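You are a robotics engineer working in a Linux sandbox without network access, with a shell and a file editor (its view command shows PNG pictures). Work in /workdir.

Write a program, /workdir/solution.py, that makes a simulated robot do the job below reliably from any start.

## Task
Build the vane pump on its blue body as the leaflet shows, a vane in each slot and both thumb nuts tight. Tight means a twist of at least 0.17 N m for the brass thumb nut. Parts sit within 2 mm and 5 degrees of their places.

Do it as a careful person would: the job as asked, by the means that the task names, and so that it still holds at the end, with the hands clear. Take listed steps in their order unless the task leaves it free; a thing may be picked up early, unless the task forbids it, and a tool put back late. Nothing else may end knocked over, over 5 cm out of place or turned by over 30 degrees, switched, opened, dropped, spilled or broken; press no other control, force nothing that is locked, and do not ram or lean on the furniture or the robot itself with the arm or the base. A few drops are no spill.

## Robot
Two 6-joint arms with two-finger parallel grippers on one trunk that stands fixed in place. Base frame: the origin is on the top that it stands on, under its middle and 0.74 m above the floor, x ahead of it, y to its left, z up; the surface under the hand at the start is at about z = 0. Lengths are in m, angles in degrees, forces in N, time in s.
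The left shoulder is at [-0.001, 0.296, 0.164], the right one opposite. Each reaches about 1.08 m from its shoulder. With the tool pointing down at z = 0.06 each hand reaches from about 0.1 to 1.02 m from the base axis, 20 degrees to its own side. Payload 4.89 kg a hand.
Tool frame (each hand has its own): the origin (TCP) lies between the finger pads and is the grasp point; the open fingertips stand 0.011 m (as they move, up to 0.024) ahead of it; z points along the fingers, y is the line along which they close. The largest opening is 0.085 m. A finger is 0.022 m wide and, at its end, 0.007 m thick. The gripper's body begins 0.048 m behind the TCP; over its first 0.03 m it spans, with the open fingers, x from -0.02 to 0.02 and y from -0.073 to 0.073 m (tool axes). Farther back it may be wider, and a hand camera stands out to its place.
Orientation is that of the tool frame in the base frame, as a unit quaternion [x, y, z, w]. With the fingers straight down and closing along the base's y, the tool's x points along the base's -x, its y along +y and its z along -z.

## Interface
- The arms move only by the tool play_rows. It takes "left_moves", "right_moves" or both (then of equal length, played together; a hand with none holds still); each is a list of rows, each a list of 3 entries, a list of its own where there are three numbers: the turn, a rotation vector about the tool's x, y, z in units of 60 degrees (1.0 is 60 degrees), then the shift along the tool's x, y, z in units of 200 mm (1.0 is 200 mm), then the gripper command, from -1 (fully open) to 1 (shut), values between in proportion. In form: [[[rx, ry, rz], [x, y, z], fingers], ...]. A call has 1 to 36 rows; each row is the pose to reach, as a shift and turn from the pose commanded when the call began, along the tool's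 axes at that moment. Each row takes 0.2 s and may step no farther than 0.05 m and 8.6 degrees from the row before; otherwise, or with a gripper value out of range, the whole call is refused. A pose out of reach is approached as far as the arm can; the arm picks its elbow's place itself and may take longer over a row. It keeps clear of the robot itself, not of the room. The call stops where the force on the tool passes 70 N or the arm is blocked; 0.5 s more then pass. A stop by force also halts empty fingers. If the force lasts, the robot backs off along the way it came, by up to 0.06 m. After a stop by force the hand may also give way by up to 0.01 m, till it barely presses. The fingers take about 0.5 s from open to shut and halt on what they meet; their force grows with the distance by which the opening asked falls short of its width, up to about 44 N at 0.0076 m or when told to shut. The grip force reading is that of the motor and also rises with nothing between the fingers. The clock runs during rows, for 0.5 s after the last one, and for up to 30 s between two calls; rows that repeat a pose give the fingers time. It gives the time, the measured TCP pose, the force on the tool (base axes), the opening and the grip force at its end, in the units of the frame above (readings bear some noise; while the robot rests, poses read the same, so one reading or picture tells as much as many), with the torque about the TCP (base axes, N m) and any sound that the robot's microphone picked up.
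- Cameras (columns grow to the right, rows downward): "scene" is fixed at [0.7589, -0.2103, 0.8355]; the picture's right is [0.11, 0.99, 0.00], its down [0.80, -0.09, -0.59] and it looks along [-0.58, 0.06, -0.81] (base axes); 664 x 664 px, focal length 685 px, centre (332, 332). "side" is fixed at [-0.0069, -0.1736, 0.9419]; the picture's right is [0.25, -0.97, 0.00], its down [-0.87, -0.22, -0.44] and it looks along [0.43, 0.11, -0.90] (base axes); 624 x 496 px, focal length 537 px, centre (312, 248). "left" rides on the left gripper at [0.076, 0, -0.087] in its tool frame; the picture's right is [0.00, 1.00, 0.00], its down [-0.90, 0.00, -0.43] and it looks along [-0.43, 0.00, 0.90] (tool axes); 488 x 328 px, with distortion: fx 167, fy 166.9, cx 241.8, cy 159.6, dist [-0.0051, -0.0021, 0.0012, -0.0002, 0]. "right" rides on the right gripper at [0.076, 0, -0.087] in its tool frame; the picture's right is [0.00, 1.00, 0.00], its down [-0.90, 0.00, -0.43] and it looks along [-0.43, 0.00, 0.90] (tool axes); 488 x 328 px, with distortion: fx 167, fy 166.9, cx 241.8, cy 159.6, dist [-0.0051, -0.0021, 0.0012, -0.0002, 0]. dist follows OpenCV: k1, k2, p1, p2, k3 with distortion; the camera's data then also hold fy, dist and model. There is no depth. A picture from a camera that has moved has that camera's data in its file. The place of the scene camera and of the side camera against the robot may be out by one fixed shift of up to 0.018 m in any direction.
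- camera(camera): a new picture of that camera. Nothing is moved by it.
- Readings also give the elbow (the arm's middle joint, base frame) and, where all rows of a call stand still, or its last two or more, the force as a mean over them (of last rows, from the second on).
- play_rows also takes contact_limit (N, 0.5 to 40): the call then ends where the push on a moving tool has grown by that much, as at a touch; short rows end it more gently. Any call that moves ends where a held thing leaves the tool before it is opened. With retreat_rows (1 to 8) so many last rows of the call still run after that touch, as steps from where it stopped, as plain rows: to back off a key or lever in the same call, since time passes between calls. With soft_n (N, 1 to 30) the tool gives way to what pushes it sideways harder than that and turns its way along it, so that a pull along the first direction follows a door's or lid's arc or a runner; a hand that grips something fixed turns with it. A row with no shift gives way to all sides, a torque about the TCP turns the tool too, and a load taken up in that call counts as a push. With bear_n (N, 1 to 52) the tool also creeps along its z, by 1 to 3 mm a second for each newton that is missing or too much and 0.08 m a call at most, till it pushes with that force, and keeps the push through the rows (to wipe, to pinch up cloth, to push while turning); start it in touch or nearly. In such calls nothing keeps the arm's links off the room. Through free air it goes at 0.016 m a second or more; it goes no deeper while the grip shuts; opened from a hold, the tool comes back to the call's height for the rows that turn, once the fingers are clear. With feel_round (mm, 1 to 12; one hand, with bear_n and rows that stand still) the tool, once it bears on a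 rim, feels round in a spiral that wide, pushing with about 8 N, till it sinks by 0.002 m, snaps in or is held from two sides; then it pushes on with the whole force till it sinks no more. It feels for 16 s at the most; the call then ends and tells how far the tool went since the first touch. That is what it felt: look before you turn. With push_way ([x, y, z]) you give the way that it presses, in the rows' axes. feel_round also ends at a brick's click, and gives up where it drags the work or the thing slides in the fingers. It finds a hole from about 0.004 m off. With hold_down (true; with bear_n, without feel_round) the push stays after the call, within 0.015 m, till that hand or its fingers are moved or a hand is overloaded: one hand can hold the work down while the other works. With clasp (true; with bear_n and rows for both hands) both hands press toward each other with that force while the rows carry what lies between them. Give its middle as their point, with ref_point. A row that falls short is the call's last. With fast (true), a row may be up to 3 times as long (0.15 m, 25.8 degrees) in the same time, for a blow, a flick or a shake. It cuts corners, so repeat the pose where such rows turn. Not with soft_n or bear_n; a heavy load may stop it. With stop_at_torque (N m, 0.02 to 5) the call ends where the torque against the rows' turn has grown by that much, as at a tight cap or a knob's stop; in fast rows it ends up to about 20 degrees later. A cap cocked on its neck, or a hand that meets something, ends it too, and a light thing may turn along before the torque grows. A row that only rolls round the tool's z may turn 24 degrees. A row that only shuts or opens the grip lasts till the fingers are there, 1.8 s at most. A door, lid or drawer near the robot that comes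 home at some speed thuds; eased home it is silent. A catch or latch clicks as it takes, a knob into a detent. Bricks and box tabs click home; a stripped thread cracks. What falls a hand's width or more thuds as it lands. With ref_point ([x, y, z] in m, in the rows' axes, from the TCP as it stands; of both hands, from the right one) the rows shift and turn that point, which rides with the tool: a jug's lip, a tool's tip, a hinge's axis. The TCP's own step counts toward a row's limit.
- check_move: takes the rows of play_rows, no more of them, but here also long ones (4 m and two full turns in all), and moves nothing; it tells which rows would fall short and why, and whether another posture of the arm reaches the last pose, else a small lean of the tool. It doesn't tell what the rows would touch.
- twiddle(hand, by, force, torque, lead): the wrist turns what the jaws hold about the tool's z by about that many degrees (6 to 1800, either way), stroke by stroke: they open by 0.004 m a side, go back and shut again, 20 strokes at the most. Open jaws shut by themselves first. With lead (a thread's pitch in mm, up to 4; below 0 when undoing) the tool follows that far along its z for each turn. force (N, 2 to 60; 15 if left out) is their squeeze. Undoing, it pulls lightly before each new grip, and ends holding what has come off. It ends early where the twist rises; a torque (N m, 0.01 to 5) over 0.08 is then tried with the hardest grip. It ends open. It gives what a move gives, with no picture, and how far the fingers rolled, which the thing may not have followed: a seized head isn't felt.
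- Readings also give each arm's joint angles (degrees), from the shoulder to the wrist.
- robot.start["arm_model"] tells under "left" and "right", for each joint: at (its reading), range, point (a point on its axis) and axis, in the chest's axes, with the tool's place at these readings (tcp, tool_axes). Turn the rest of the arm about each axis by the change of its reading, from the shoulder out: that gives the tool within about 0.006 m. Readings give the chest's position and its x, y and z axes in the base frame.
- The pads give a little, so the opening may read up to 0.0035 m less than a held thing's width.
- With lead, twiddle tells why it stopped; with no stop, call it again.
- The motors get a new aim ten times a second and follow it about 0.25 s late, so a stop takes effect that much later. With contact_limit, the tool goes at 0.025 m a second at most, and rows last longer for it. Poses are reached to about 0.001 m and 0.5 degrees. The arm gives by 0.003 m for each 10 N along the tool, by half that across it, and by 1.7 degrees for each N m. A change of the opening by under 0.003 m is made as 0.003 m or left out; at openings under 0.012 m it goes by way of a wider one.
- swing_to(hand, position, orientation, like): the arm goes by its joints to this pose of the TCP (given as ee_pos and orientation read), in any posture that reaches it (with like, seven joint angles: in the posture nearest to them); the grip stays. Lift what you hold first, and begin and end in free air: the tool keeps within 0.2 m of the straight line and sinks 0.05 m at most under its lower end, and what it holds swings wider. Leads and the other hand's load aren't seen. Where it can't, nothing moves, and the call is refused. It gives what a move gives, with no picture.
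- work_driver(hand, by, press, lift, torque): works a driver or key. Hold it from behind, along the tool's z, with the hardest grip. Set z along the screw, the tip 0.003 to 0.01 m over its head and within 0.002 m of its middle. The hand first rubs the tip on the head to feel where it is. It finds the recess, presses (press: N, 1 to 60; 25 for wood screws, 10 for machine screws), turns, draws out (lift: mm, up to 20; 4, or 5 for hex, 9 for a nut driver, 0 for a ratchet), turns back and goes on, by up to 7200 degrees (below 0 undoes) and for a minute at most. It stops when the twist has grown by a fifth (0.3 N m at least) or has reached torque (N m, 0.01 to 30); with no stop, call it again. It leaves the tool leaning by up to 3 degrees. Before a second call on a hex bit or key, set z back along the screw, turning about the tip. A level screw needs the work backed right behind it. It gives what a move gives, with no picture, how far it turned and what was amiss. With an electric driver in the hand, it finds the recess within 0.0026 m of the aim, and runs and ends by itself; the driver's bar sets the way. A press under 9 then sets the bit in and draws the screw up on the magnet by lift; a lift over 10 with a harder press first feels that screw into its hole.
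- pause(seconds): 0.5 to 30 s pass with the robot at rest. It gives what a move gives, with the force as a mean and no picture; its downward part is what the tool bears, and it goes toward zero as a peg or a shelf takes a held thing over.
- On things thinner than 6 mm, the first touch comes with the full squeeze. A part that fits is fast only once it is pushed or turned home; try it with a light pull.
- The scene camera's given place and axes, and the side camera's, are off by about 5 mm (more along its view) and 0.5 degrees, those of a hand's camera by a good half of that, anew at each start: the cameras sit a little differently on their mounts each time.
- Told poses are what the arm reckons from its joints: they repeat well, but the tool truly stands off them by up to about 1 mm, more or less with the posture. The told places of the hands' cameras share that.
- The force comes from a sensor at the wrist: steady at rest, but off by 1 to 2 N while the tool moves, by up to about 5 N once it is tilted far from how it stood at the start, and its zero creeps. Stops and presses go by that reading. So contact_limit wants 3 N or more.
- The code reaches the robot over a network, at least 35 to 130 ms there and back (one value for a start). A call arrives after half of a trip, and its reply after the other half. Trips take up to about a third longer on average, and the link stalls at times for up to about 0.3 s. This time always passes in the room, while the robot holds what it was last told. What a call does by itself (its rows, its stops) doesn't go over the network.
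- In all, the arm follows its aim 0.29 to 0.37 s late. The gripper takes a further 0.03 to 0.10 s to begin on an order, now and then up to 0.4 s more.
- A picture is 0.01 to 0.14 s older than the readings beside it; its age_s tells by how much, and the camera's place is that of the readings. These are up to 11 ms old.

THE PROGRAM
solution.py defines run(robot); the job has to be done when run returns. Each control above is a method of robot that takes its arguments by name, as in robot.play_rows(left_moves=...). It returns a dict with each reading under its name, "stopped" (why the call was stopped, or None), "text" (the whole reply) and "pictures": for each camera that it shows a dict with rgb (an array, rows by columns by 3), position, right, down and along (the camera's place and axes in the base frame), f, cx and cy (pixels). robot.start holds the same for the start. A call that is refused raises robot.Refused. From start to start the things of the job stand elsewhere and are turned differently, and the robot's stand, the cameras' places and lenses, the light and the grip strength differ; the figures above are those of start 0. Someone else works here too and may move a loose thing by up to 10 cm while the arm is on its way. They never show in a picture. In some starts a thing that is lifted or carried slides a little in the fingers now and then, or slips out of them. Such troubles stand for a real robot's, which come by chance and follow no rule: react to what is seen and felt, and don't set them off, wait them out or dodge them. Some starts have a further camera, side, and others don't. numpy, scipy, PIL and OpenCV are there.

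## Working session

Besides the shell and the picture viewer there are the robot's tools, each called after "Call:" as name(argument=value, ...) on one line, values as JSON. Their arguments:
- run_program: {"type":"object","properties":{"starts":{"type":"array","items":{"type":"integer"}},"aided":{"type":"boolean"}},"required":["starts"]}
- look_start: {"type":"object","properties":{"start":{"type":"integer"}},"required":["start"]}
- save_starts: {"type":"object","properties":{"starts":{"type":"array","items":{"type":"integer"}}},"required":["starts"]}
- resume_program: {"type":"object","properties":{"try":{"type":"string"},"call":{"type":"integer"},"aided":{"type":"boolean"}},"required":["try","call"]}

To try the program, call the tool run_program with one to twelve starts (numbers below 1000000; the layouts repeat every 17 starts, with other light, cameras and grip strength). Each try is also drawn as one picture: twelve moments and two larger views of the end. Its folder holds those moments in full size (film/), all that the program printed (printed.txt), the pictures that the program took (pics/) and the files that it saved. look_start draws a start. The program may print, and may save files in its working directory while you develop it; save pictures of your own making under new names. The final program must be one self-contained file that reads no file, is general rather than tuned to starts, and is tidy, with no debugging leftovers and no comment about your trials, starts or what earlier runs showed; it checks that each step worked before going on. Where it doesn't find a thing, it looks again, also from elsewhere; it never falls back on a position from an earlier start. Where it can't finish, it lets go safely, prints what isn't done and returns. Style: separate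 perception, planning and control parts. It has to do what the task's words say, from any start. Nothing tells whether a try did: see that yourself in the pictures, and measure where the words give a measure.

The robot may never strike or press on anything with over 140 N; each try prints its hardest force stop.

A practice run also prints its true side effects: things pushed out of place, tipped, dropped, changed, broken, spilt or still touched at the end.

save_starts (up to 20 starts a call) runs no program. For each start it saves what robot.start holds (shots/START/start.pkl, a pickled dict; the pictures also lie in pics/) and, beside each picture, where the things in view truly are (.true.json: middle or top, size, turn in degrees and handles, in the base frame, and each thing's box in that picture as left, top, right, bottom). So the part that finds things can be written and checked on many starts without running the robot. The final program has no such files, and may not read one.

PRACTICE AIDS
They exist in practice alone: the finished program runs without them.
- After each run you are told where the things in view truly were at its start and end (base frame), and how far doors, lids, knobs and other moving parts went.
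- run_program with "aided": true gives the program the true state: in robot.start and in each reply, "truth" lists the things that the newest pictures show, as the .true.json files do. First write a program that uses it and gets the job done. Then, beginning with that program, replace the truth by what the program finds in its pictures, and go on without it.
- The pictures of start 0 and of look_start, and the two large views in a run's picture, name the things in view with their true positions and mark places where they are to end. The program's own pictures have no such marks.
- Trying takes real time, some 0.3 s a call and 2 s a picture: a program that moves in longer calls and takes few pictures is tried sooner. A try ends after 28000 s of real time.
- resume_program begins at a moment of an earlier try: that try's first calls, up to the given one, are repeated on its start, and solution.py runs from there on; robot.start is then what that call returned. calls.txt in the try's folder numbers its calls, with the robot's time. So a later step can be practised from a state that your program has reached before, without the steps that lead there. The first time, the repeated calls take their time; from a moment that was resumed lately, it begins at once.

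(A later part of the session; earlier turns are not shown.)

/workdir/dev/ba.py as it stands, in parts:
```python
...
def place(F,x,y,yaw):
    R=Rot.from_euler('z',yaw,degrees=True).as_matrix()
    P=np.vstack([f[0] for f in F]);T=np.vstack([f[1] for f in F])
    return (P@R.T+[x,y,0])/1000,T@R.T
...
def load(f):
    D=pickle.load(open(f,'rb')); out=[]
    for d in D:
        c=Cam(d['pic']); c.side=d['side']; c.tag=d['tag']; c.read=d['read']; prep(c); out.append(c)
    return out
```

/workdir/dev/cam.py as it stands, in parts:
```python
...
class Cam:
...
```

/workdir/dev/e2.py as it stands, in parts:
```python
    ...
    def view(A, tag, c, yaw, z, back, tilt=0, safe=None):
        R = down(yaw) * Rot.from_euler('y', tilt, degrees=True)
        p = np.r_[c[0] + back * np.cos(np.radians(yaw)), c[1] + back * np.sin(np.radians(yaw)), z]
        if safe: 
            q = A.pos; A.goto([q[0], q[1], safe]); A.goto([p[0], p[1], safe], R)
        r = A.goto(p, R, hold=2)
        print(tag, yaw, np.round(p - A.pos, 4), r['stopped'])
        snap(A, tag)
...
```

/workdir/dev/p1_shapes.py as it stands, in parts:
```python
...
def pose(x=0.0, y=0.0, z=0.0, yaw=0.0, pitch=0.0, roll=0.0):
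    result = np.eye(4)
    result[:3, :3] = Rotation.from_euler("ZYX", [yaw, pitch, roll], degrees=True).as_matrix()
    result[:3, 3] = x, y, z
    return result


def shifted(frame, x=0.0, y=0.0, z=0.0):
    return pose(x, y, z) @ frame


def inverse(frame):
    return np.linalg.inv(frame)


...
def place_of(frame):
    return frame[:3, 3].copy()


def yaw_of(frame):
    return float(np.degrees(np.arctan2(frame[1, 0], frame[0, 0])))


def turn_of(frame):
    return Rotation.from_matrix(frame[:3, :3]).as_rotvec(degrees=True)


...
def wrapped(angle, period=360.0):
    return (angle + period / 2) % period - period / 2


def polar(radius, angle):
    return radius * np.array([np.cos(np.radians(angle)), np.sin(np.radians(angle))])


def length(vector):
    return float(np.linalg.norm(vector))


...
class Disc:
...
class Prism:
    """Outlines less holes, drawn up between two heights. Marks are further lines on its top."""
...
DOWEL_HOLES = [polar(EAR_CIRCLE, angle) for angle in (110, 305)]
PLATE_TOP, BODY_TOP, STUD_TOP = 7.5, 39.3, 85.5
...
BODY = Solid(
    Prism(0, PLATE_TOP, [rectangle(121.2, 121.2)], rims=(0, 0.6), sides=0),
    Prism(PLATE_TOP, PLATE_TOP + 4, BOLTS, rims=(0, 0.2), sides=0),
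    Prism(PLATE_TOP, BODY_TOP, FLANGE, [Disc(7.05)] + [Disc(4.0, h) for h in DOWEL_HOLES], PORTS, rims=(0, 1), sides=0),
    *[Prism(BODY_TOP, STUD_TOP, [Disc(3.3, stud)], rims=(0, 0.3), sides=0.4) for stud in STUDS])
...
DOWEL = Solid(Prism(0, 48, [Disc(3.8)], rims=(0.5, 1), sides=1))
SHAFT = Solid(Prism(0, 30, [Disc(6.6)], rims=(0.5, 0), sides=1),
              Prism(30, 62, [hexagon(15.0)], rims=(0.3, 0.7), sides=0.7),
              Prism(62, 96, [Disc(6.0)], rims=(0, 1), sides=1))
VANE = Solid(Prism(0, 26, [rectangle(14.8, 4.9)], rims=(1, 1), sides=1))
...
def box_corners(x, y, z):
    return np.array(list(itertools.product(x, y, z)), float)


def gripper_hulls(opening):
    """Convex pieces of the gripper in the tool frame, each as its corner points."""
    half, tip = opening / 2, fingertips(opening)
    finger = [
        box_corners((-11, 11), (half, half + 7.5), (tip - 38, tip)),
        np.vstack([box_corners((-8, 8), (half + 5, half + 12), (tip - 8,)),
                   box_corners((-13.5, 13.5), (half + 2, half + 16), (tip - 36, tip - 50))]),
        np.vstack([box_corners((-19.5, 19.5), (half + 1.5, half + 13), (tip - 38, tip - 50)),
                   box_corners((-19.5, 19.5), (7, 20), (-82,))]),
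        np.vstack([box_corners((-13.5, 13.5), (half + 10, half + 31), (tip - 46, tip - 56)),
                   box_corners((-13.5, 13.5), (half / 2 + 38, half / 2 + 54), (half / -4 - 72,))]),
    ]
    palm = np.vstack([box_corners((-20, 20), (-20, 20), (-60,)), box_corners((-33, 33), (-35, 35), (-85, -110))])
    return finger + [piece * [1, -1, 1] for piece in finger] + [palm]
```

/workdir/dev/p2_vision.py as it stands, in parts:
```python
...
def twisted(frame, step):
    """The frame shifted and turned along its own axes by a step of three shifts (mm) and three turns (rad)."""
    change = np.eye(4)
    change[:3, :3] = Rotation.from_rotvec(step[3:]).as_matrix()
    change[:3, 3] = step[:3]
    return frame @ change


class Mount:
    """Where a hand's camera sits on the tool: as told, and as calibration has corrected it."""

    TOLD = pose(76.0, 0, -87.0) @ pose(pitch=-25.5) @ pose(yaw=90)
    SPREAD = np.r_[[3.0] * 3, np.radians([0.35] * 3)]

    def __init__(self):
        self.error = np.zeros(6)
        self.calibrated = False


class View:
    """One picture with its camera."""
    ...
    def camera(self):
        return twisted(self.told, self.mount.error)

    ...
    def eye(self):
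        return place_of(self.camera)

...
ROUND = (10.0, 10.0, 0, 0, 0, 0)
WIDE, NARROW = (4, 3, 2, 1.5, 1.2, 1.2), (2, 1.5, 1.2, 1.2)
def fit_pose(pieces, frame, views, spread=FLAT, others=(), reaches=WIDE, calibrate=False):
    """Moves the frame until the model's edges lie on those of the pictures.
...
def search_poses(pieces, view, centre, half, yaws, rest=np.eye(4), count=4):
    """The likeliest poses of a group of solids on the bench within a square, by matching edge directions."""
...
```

View /tmp/a.png

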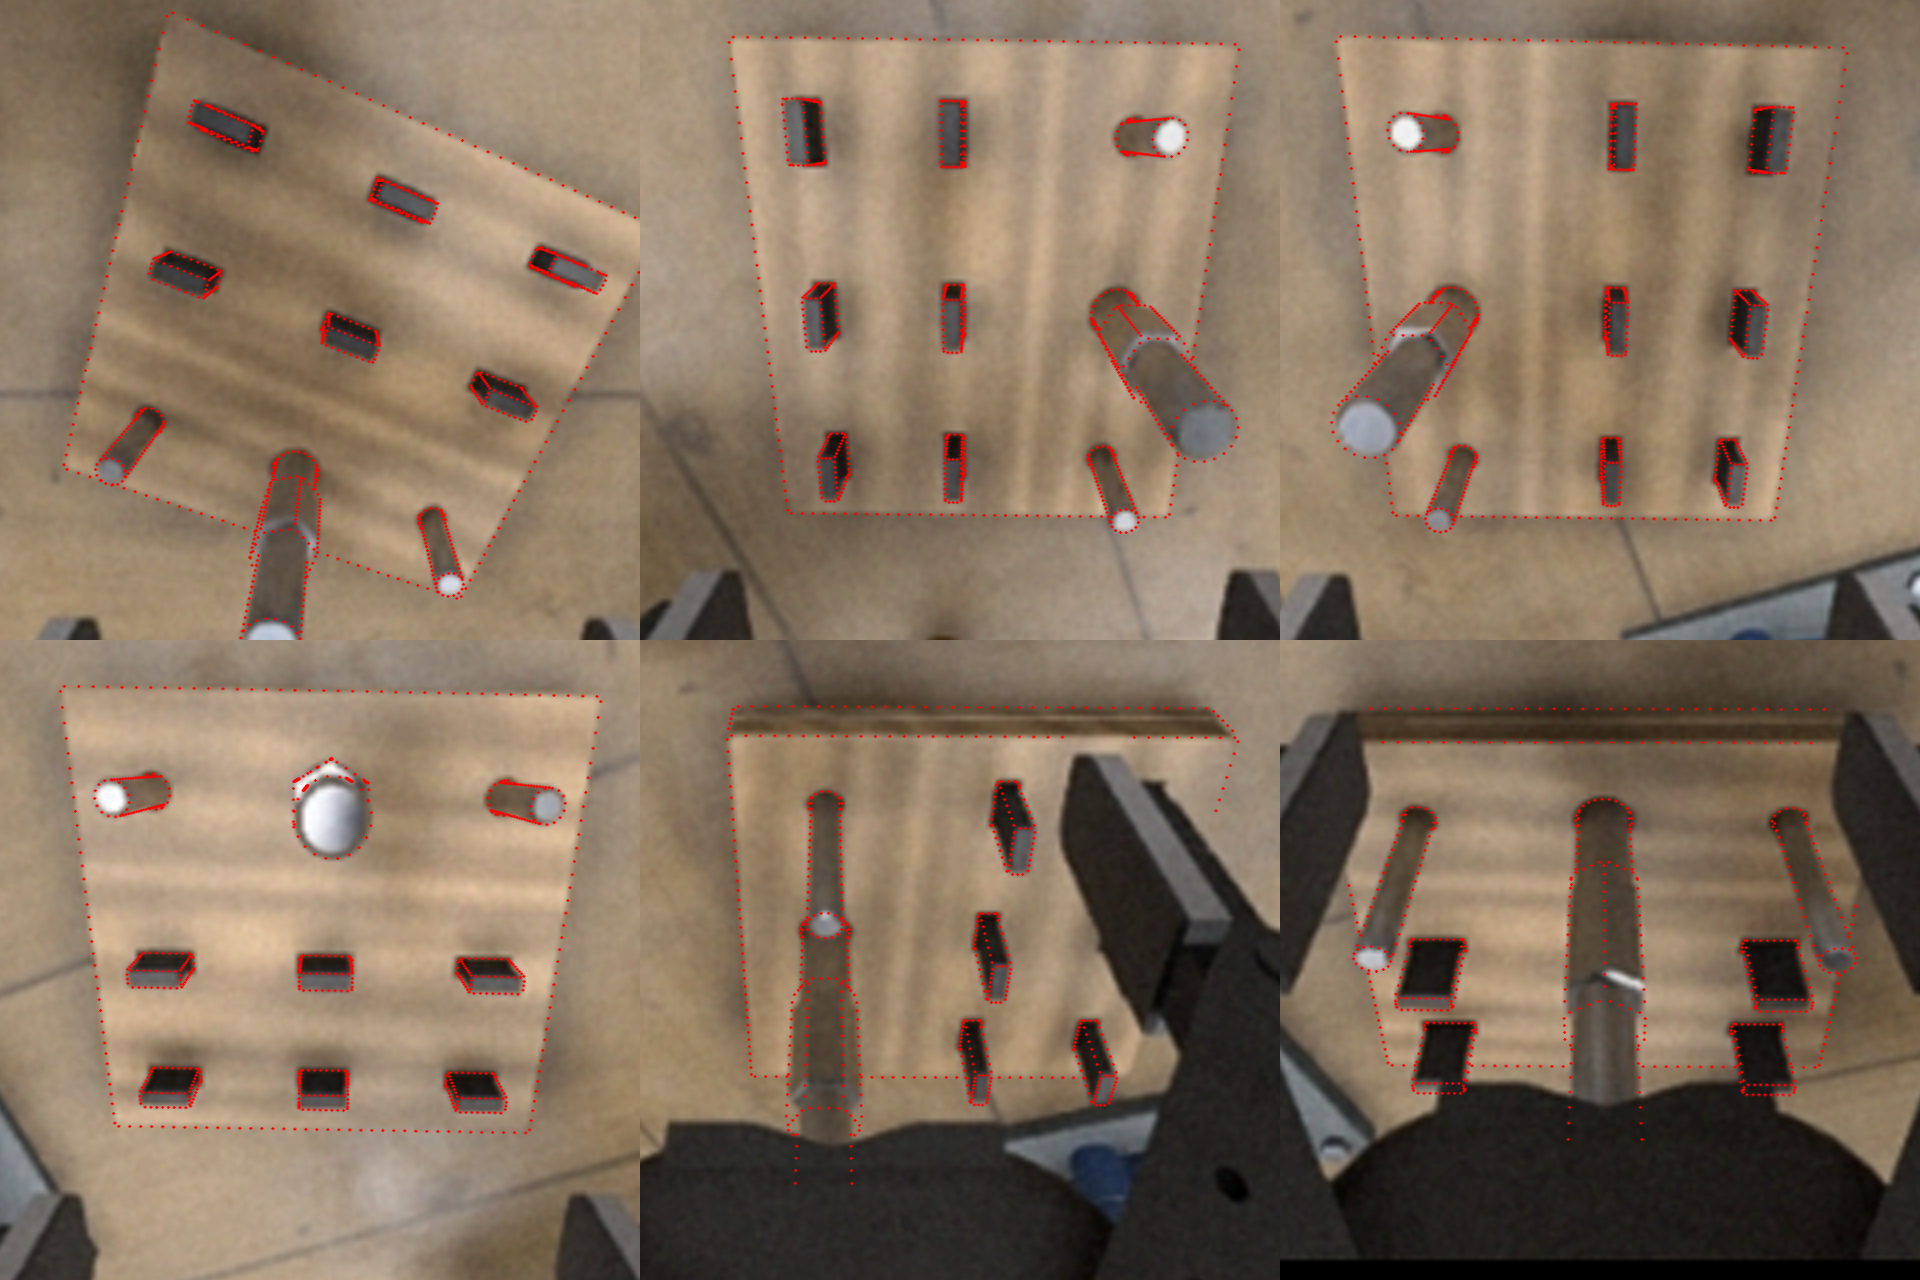

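View /tmp/b.png

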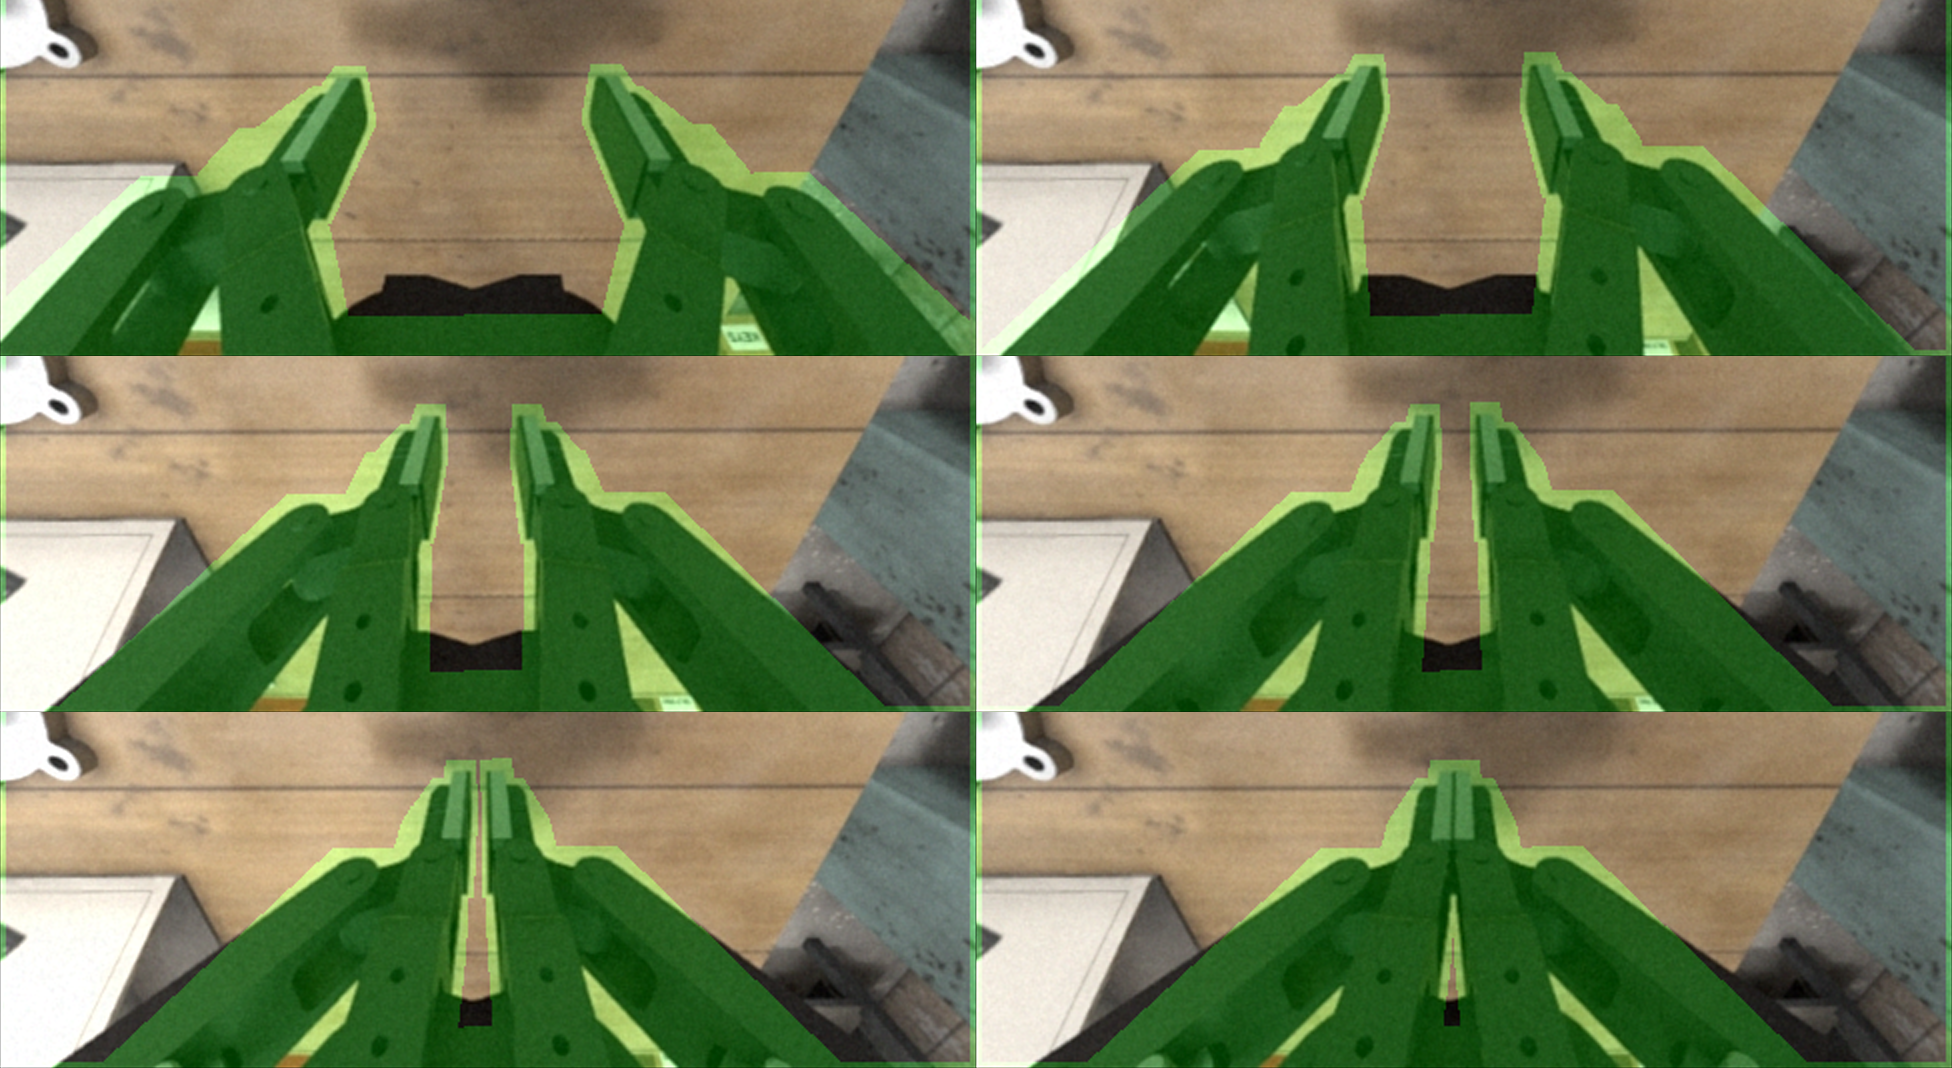

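```bash
cd /workdir/dev; python3 - <<'E'
from cam import *
D=pickle.load(open('/workdir/runs/003_start0/data.pkl','rb'))+pickle.load(open('/workdir/runs/004_start0/data.pkl','rb'))
np.set_printoptions(suppress=True,precision=2,linewidth=150)
Ct=(Rot.from_euler('y',-25.5,degrees=True)*Rot.from_euler('z',90,degrees=True)).as_matrix()
for side in ('left','right'):
    A=[];B=[];P=[]
    for d in D:
        if d['side']!=side: continue
        c=Cam(d['pic']); R=c.R0@Ct.T
        A.append(np.c_[R,np.eye(3)]); B.append((c.t0-d['read'][side+'_ee_pos'])*1000); P.append(np.r_[np.array(d['read'][side+'_ee_pos'])*1000,d['read'][side+'_joint angles']])
    x=np.linalg.lstsq(np.vstack(A),np.concatenate(B),rcond=1e-4)[0]; print(side,x)
    for a,b,p in list(zip(A,B,P))[::3]: print(b-a[:,:3]@[76.3,0,-86.5], b-a@x, p.round())
import glob
for i in range(17):
    d=pickle.load(open(f'/workdir/shots/{i}/start.pkl','rb'))
    o=[]
    for side in ('left','right'):
        c=Cam(d['pictures'][side]); R=c.R0@Ct.T; o.append(R.T@(c.t0-d[side+'_ee_pos'])*1000)
    print(i,*o)
E
```

```text
left [ 76.37  -0.02 -87.83  -0.12   0.17  -1.82]
[ 0.05  0.14 -0.73] [ 0.23 -0.01 -0.25] [292. -48. 125.  49.  10.   0. 113. 123.  90.  49.]
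[-0.25 -0.15 -0.55] [-0.12 -0.25 -0.06] [321.   4. 125.  42.   6.   0. 118. 124.  90. 102.]
[-0.13  0.28 -0.42] [0.01 0.18 0.07] [291. -48. 125.  49.  10.   0. 113. 123.  90. 109.]
[-0.    0.13 -0.58] [ 0.18 -0.01 -0.09] [351. -49. 125.  44.  14.   0. 108. 122.  90.  44.]
[-0.23  0.21 -0.63] [-0.13 -0.03 -0.14] [292. -49. 126.  49.  10.   0. 113. 123.  90. -71.]
[-0.01  0.35 -0.77] [ 0.05  0.15 -0.28] [ 232.  -54.  126.   55.    8.    0.  116.  124.   90. -120.]
[ 0.06  0.3  -0.53] [ 0.25  0.15 -0.04] [212. -49.  70.  56.  12.   0. 121. 133.  90.  56.]
[-0.03 -0.02 -0.56] [ 0.16 -0.17 -0.07] [479.  72.  50.  26.  20.   0. 114. 134.  90.  26.]
[ 0.15  0.19 -0.33] [ 0.24 -0.05  0.16] [418.  72.  50.  28.  15.   0. 121. 136.  90. -92.]
[-0.2   0.11 -0.48] [-0.02 -0.03  0.01] [312. 189.  50.  20.  -6.   0. 144. 138.  90.  20.]
[-0.19  0.15 -0.42] [-0.08 -0.09  0.07] [288. 146.  50.  28.  -4.   0. 143. 139.  90. -92.]
[ 0.07  0.29 -0.25] [0.21 0.19 0.24] [338. 232.  50.  10.  -7.   0. 146. 138.  90.  70.]
[-0.09  0.02 -0.49] [ 0.08 -0.2  -0.  ] [324.  51.  50.  37.  10.   0. 128. 138.  90. -23.]
[-0.2   0.1  -0.28] [-0.02 -0.08  0.21] [273. 109.  50.  35.  -0.   0. 140. 139.  90.   5.]
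[-0.22  0.12 -0.24] [-0.07 -0.12  0.25] [154.  -8.  50.  60.   8.   0. 131. 138.  90. -30.]
[-0.1   0.08 -0.48] [ 0.   -0.15  0.01] [153.  52.  50.  55.  -0.   0. 139. 139.  90. -65.]
[-0.17  0.15 -0.55] [ 0.02  0.01 -0.06] [449. 300.  60.  -2.   2.   0. 134. 137.  90.  -2.]
[-0.18  0.15 -0.56] [-0.    0.01 -0.07] [449. 300.  60.  -2.   2.   0. 135. 137.  90.  -2.]
[-0.2   0.14 -0.57] [-0.01 -0.01 -0.08] [449. 300.  60.  -2.   2.   0. 135. 137.  90.  -2.]
right [ 76.33  -0.05 -86.53   0.63  -0.55   0.19]
[ 0.58 -0.47  0.07] [-0.02  0.12 -0.15] [ 350. -234.  126.   10.  -16.    0.  138.  122.   90.   10.]
[ 0.5  -0.65  0.  ] [-0.1  -0.05 -0.23] [ 349. -234.  125.   10.  -16.    0.  138.  122.   90.   10.]
[ 0.61 -0.36  0.13] [-0.04  0.14 -0.09] [ 289. -221.  140.   15.  -26.    0.  141.  115.   90. -176.]
[ 0.62 -0.41  0.42] [-0.06  0.14  0.2 ] [291. -49. 125.  40.  -1.   0. 126. 125.  90. -80.]
[ 0.57 -0.94  0.06] [-0.09 -0.35 -0.17] [322.   3. 125.  43.   7.   0. 117. 124.  90. -17.]
[ 0.76 -0.61  0.49] [ 0.19 -0.06  0.26] [291. -48. 125.  40.  -1.   0. 126. 125.  90. 100.]
[ 0.63 -0.44  0.54] [0.03 0.07 0.32] [ 262. -100.  125.   37.  -10.    0.  133.  123.   90.  157.]
[ 0.73 -0.59  0.19] [ 0.06  0.   -0.  ] [360. -30. 270.  13. -15.   0. 131. 131.  42. -71.]
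0 [ 76.26   0.23 -86.11] [ 75.7   -0.49 -86.88]
1 [ 76.     0.17 -85.79] [ 77.    -0.69 -86.62]
2 [ 75.99  -0.27 -86.  ] [ 76.94   0.18 -86.65]
3 [ 76.58   0.26 -85.93] [ 76.16  -0.91 -86.75]
4 [ 76.59   0.08 -85.81] [ 75.6    0.86 -86.81]
5 [ 75.9    0.45 -86.2 ] [ 76.8   -0.56 -86.92]
6 [ 76.36  -0.06 -85.95] [ 76.71   0.88 -86.71]
7 [ 76.65   0.37 -85.94] [ 75.51  -0.39 -86.88]
8 [ 76.45   0.3  -85.58] [ 75.97  -0.08 -86.56]
9 [ 76.2    0.52 -85.68] [ 75.69  -0.67 -86.81]
10 [ 76.37   0.05 -86.21] [ 75.14   0.24 -86.67]
11 [ 76.52  -0.36 -85.56] [ 76.2    0.98 -86.9 ]
12 [ 76.22  -0.37 -86.37] [ 76.37   0.89 -86.72]
13 [ 77.19   0.47 -85.6 ] [ 75.57  -0.92 -87.02]
14 [ 76.75  -0.16 -85.86] [ 75.85   0.89 -86.96]
15 [ 76.75   0.27 -85.84] [ 75.44   0.63 -86.75]
16 [ 75.96  -0.17 -85.74] [ 77.52  -0.09 -86.88]
```

```bash
cd /workdir/dev; python3 - <<'E'
s=open('p1_shapes.py').read()
s=s.replace("box_corners((-20, 20), (-20, 20), (-60,))","box_corners((-20, 20), (-18, 18), (-48.5,))")
s=s.replace("box_corners((-13.5, 13.5), (half / 2 + 38, half / 2 + 54), (half / -4 - 72,))","box_corners((-13.5, 13.5), (half / 6 + 50, half / 6 + 66), (-78,))")
s=s.replace("Prism(30, 62, [hexagon","Prism(30, 58.5, [hexagon").replace("Prism(62, 96, [Disc(6.0)]","Prism(58.5, 96, [Disc(6.1)]")
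open('p1_shapes.py','w').write(s)
s=open('p2_vision.py').read()
s=s.replace("pose(76.0, 0, -87.0)","pose(76.35, 0, -86.6)")
open('p2_vision.py','w').write(s)
E
cat > p3_control.py <<'E'


# ====================================================================================== CONTROL

DOWN = pose(pitch=180)
FULL_OPENING = 85.0
WRIST_OFFSET = 133.3


class Trouble(Exception):
    """A step didn't go as planned."""


def tool_pose(x, y, z, yaw):
    """The fingers straight down, with the camera looking along yaw."""
    return pose(x, y, z, yaw) @ DOWN


def tool_yaw(tool):
    return float(np.degrees(np.arctan2(-tool[0, 1], tool[1, 1])))


class Hand:
    """One arm with its gripper and camera. Its poses are in the frame in which its camera's places are told."""

    def __init__(self, robot, side):
        self.robot, self.side = robot, side
        self.base = np.array(robot.start["arm_model"][side]["point"][0][:2]) * 1000
        self.outward = 1 if side == "left" else -1
        self.mount = Mount()
        self.asked_opening = FULL_OPENING
        self.offsets = []
        self.note(robot.start)
        self.take_in(robot.start["pictures"][side])

    def note(self, reply):
        self.reply, self.view = reply, None
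        self.told = np.eye(4)
        self.told[:3, :3] = Rotation.from_quat(reply[self.side + "_orientation"]).as_matrix()
        self.told[:3, 3] = np.array(reply[self.side + "_ee_pos"]) * 1000
        self.opening = reply[self.side + "_opening"] * 1000
        self.force = np.array(reply[self.side + "_wrist_force"])
        self.moment = np.array(reply[self.side + "_moment"])
        return reply

    def take_in(self, picture):
        self.view = View(picture, self.mount, self.opening)
        self.offsets = self.offsets[-7:] + [place_of(self.view.tool) - place_of(self.told)]
        return self.view

    @property
    def tool(self):
        return self.view.tool if self.view else shifted(self.told, *np.mean(self.offsets, 0))

    def look(self):
        return self.take_in(self.robot.camera(camera=self.side)["pictures"][self.side])

    def heading(self, place):
        """Where the arm points when the tool hangs at this place."""
        away = place[:2] - self.base
        aside = np.arcsin(min(1.0, WRIST_OFFSET / max(length(away), 1.0)))
        return float(np.degrees(np.arctan2(away[1], away[0]) + self.outward * aside))

    def twist(self, tool):
        """About how far the last joint is from its middle at this pose."""
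        return wrapped(tool_yaw(tool) - self.heading(place_of(tool)))

    def between(self, start, end, step, turn_step):
        """Poses from start to end, turning the way round that the last joint allows."""
        swing = self.twist(end) - self.twist(start) + wrapped(self.heading(place_of(end)) - self.heading(place_of(start)))
        rest = turn_of(inverse(start) @ pose(yaw=-swing) @ end)
        shift = place_of(end) - place_of(start)
        count = int(max(1, np.ceil(length(shift) / step), np.ceil((abs(swing) + length(rest)) / turn_step)))
        poses = []
        for share in np.arange(1, count + 1) / count:
            frame = twisted(pose(yaw=share * swing) @ start, np.r_[0, 0, 0, np.radians(rest * share)])
            frame[:3, 3] = place_of(start) + share * shift
            poses.append(frame)
        return poses

    def way(self, stations, step, turn_step):
        starts = [self.tool] + list(stations)
        return [frame for start, end in zip(starts, stations) for frame in self.between(start, end, step, turn_step)]

    def rows(self, poses):
        back, fingers = inverse(self.tool), 1 - 2 * self.asked_opening / FULL_OPENING
        return {self.side + "_moves": [[(turn_of(back @ frame) / 60).tolist(), (place_of(back @ frame) / 200).tolist(),
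                                        float(np.clip(fingers, -1, 1))] for frame in poses]}

    def reaches(self, stations):
        """Whether the arm can go through these poses without meeting the robot or a joint's end."""
        try:
            reply = self.robot.check_move(**self.rows(self.way(stations, 2000, 120)))
        except self.robot.Refused:
            return False
        return "fall short" not in reply["text"]

    def play(self, poses, **options):
        """Plays one call; returns why it stopped early, or None."""
        return self.note(self.robot.play_rows(**self.rows(poses), **options))["stopped"]

    def move(self, *stations, step=40.0):
        """Goes through free air by way of these poses."""
        poses = self.way(stations, step, 8.0)
        poses.append(poses[-1])
        for first in range(0, len(poses), 36):
            stopped = self.play(poses[first:first + 36])
            if stopped:
                raise Trouble(f"the {self.side} arm was {stopped}")
        if length(place_of(self.tool) - place_of(stations[-1])) > 15:
            raise Trouble(f"the {self.side} arm fell short of its aim")

    def feel(self, *stations, limit=5.0, step=3.0):
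        """Goes slowly by way of these poses; returns whether a touch ended the way."""
        poses = self.way(stations, step, 4.0)
        return bool(self.play(poses[:36], contact_limit=limit))

    def set_opening(self, width):
        self.asked_opening = width
        self.play([self.tool])
E
cat > devlog.py <<'E'


# ---- development only
import pickle, time as _time
LOG = []
_look, _play = Hand.look, Hand.play
def _logged_look(self):
    r = self.robot.camera(camera=self.side)
    pic = r["pictures"][self.side]
    v = self.take_in(pic)
    v.index = len(LOG)
    LOG.append(dict(side=self.side, pic=pic, opening=self.opening, mount=self.mount.error.copy(), truth=r.get("truth"), notes=[]))
    return v
Hand.look = _logged_look
def say(hand, what):
    r = hand.reply
    extra = [l for l in r["text"].split("\n") if not l.startswith(("left_", "right_", "chest", "time", "left joints", "right joints"))]
    print(f"{r['time_s']:7.1f} {hand.side[0]} {what}: p={place_of(hand.tool).round(2)} yaw={tool_yaw(hand.tool):.2f} F={hand.force} M={hand.moment} w={hand.opening:.1f} g={r[hand.side + '_finger_force']}", [e[:230] for e in extra] or "")
def show(frame):
    return f"{place_of(frame).round(2)} {Rotation.from_matrix(frame[:3,:3]).as_euler('ZYX', degrees=True).round(2)}"
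def save_log():
    pickle.dump(LOG, open("log.pkl", "wb"))
np.set_printoptions(suppress=True, linewidth=200)
E
cat > proto.py <<'E'

I = np.eye(4)
def truth(robot, name):
    return [pose(t['centre'][0]*1000, t['centre'][1]*1000, t['foot_top_z'][0]*1000, t['yaw']) for t in robot.start['truth'] if t['name'] == name]

def up(hand, z=190):
    t = hand.tool.copy(); t[2, 3] = z; return t
def goto(hand, target, z=190):
    t = target.copy(); t[2, 3] = max(z, target[2, 3])
    hand.move(up(hand, z), t, target)

def calibrate(hand, guess):
    views = []
    c = place_of(guess)
    for yaw, back in ((-100, 0), (-100, 60), (0, 60), (0, 0), (100, 0), (100, 60)):
        yaw += hand.heading(c) / 2
        t = tool_pose(*(c[:2] + polar(back, yaw)), 125, yaw)
        goto(hand, t) if not views else hand.move(t)
        views.append(hand.look())
    c = search_poses([(BODY, I)], views[2], c, 60, range(0, 360, 6))[0][1]
    f = fit_pose([(BODY, I)], c, views, calibrate=True, reaches=(5, 4, 3) + WIDE)
    hand.mount.calibrated = True
    f = fit_pose([(BODY, I)], f.pose, views, calibrate=True, reaches=NARROW)
    print('body', show(f.pose), f.score, hand.mount.error)
    return f.pose

def pick(hand, pieces, guess, spread, grasp, opening, others=(), look=25):
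    """grasp: tool pose in the part's frame"""
    hand.set_opening(opening)
    goto(hand, shifted(guess @ grasp, z=look))
    v = hand.look()
    f = fit_pose(pieces, guess, [v], spread, others)
    print('seen', show(f.pose), round(f.score, 2), round(f.seen), v.index)
    t = f.pose @ grasp
    hand.move(shifted(t, z=12))
    touched = hand.feel(t); say(hand, f'down {touched}')
    hand.set_opening(0); say(hand, 'shut')
    v = hand.look()
    g = fit_pose(pieces, f.pose, [v], tuple(min(s, 1) for s in spread), others, NARROW)
    print('gripped', show(g.pose), round(g.score, 2), round(g.seen), v.index)
    held = inverse(hand.tool) @ g.pose
    hand.move(shifted(hand.tool, z=15), step=5); say(hand, 'lifted')
    return held

def hover(hand, pieces, held, target):
    goto(hand, target @ inverse(held))
    v = hand.look()
    g = fit_pose(pieces, hand.tool @ held, [v], (2, 2, 2, 2, 2, 2), (), NARROW)
    print('in hand', show(inverse(hand.tool @ held) @ g.pose), round(g.score, 2), round(g.seen), v.index); say(hand, 'hover')

def insert(hand, held, seat, entry, end, limit=10):
    touched = hand.feel(shifted(seat, z=entry + 1.5) @ inverse(held), shifted(seat, z=end) @ inverse(held), limit=limit)
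    say(hand, f'inserted {touched}'); print('   part', show(inverse(seat) @ hand.tool @ held))
    return touched

def release(hand, w):
    hand.set_opening(w); say(hand, 'open'); hand.move(shifted(hand.tool, z=40)); return hand.look()

def run(robot):
    try: work(robot)
    finally: save_log()

def work(robot):
    L, R = Hand(robot, 'left'), Hand(robot, 'right')
    R.move(tool_pose(400, -560, 330, 0))
    L.move(tool_pose(380, 0, 330, 0))
    body = calibrate(L, pose(290, -45))
    for d, hole in zip(truth(robot, 'pump dowel'), DOWEL_HOLES):
        held = pick(L, [(DOWEL, I)], d, ROUND, tool_pose(0, 0, 48 - 14 + 24.4, 180), 26, look=60)
        seat = body @ pose(*hole, BODY_TOP, -yaw_of(body) + yaw_of(L.tool @ held))
        hover(L, [(DOWEL, I)], held, shifted(seat, z=6))
        insert(L, held, seat, 0, -30)
        release(L, 20)
    s = truth(robot, 'hex drive shaft')[0]
    held = pick(L, [(SHAFT, I)], s, (10, 10, 0, 0, 0, 3), tool_pose(0, 0, 96 - 20 + 24.4, 90), 30, look=40)
    seat = body @ pose(0, 0, BODY_TOP)
    hover(L, [(SHAFT, I)], held, shifted(seat, z=6))
    insert(L, held, seat, 0, -45)
    release(L, 30)
    L.set_opening(85)
    for yaw in (-90, 0, 90):
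        L.move(tool_pose(*(place_of(body)[:2] + polar(20, yaw)), 135, yaw)); L.look()
E
cat p1_shapes.py p2_vision.py p3_control.py devlog.py proto.py > ../solution.py
```

```text
(no output)
```

Call:
run_program(starts=[0], aided=true)

```text
start 0: the program ran to its end; ended at 92 s after 63 calls; force stops 0; side effects: none; picture: runs/005_start0/film.png
truly, at the start (base frame, m): pump dowel middle [0.374, -0.204, 0.029], turned 159.0 degrees; pump dowel middle [0.34, -0.293, 0.029], turned 159.0 degrees; hex drive shaft middle [0.357, -0.248, 0.053], turned -111.0 degrees; slotted rotor middle [0.313, 0.189, 0.013], turned 164.0 degrees; carbon vane middle [0.294, -0.173, 0.018], turned -111.0 degrees; carbon vane middle [0.277, -0.218, 0.018], turned -111.0 degrees; carbon vane middle [0.26, -0.263, 0.018], turned -111.0 degrees; carbon vane middle [0.329, -0.187, 0.018], turned -111.0 degrees; carbon vane middle [0.312, -0.231, 0.018], turned -111.0 degrees; carbon vane middle [0.295, -0.276, 0.018], turned -111.0 degrees; black cam ring middle [0.153, 0.052, 0.013], turned 166.0 degrees; pump cover middle [0.419, 0.072, 0.013], turned 28.0 degrees; brass thumb nut middle [0.299, 0.094, 0.011], turned -134.0 degrees; brass thumb nut middle [0.256, -0.362, 0.011], turned -28.0 degrees; vane pump leaflet middle [0.628, -0.084, 0.133], turned -89.0 degrees; bright steel gear middle [0.35, -0.44, 0.006], turned -91.0 degrees
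truly, at the end (base frame, m): pump dowel middle [0.333, -0.03, 0.058], turned 158.0 degrees; pump dowel middle [0.253, -0.072, 0.057], turned 159.0 degrees; hex drive shaft middle [0.29, -0.045, 0.056], turned -90.0 degrees; slotted rotor middle [0.313, 0.189, 0.013], turned 164.0 degrees; carbon vane middle [0.294, -0.173, 0.018], turned -111.0 degrees; carbon vane middle [0.277, -0.218, 0.018], turned -111.0 degrees; carbon vane middle [0.26, -0.263, 0.018], turned -111.0 degrees; carbon vane middle [0.329, -0.187, 0.018], turned -111.0 degrees; carbon vane middle [0.312, -0.231, 0.018], turned -111.0 degrees; carbon vane middle [0.295, -0.276, 0.018], turned -111.0 degrees; black cam ring middle [0.153, 0.052, 0.013], turned 166.0 degrees; pump cover middle [0.419, 0.072, 0.013], turned 28.0 degrees; brass thumb nut middle [0.299, 0.094, 0.011], turned -134.0 degrees; brass thumb nut middle [0.256, -0.362, 0.011], turned -28.0 degrees; vane holder middle [0.32, -0.234, 0.007], turned -111.0 degrees; brown fiber gear middle [0.35, -0.53, 0.006], turned -88.0 degrees
9] M=[ 0.02 -0.1   0.01] w=8.1 g=44.1 ["stopped in row 8 (left hand): the force on the tool changed by as much as was asked; the commanded pose now lies on the row's line, as far along as the tool got"]
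   part [-0.79 -0.05 -5.  ] [-0.14 -0.15  0.15]
   40.0 l open: p=[333.77 -30.1   95.14] yaw=-20.87 F=[-0.2 -0.6  0.2] M=[ 0.08 -0.04  0.01] w=20.4 g=0.0 
seen [ 340.86 -293.91    5.  ] [159.   0.   0.] 0.54 34 10
   48.9 l down False: p=[ 340.7  -293.45   63.63] yaw=-20.87 F=[-0.3 -0.2 -0.1] M=[ 0.03 -0.03  0.02] w=26.3 g=0.0 
   50.0 l shut: p=[ 341.1  -293.55   65.93] yaw=-20.87 F=[ 0.3 -0.6  2.3] M=[ 0.15 -0.02  0.01] w=8.1 g=44.1 
gripped [ 340.7  -293.58    5.  ] [159.   0.   0.] 0.18 14 11
   51.8 l lifted: p=[ 340.99 -293.88   77.83] yaw=-20.87 F=[-0.7 -0.2 -0.5] M=[ 0.04 -0.09 -0.01] w=8.1 g=44.0 
in hand [-0.15  0.45  0.02] [-0.    0.01 -0.03] 0.58 14 12
   55.1 l hover: p=[253.86 -71.44 105.68] yaw=-20.89 F=[-0.3 -0.3  0.1] M=[ 0.06 -0.04  0.01] w=8.1 g=43.9 
   57.3 l inserted True: p=[254.34 -72.01  93.62] yaw=-20.87 F=[-0.5 -1.8 -3.3] M=[ 0.02 -0.14 -0.01] w=8.1 g=43.6 ["stopped in row 7 (left hand): the force on the tool changed by as much as was asked; the commanded pose now lies on the row's line, as far along as the tool got"]
   part [-0.75  0.46 -6.58] [-0.    0.14  0.22]
   59.1 l open: p=[254.44 -72.01  93.62] yaw=-20.87 F=[-0.9 -0.4  0.3] M=[ 0.07 -0.14 -0.01] w=20.4 g=0.2 
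seen [ 358.64 -249.25    5.  ] [-110.96    0.      0.  ] 0.46 69 14
   67.4 l down False: p=[ 358.61 -248.98  104.72] yaw=-21.43 F=[-0.5 -0.1  0.5] M=[ 0.05 -0.07  0.03] w=30.5 g=0.1 
   68.5 l shut: p=[ 358.51 -249.08  104.92] yaw=-21.43 F=[-0.8 -0.1  0.5] M=[ 0.1  -0.1   0.03] w=12.0 g=44.1 
gripped [ 358.63 -249.03    5.  ] [-110.96    0.      0.  ] 0.44 41 15
   70.2 l lifted: p=[ 358.52 -249.11  120.06] yaw=-21.43 F=[-0.6 -0.2 -1.4] M=[ 0.05 -0.08  0.  ] w=12.0 g=43.6 
in hand [ 0.2  -0.89  0.09] [-0.2  -0.16 -0.37] 0.53 41 16
   73.2 l hover: p=[290.01 -44.76 145.24] yaw=-0.37 F=[ 0.  -0.3 -1.1] M=[0.07 0.01 0.01] w=12.0 g=44.0 
   77.2 l inserted True: p=[291.64 -45.35 107.75] yaw=-0.34 F=[-0.2 -0.9  1.3] M=[ 0.16 -0.11  0.01] w=12.0 g=43.5 ["stopped in row 17 (left hand): the force on the tool changed by as much as was asked; the commanded pose now lies on the row's line, as far along as the tool got"]
   part [  0.56   0.64 -31.56] [ 0.05 -0.14 -0.1 ]
   78.4 l open: p=[291.54 -45.35 107.65] yaw=-0.34 F=[-0.4 -0.9  0.5] M=[ 0.13 -0.06  0.02] w=29.7 g=0.1
```

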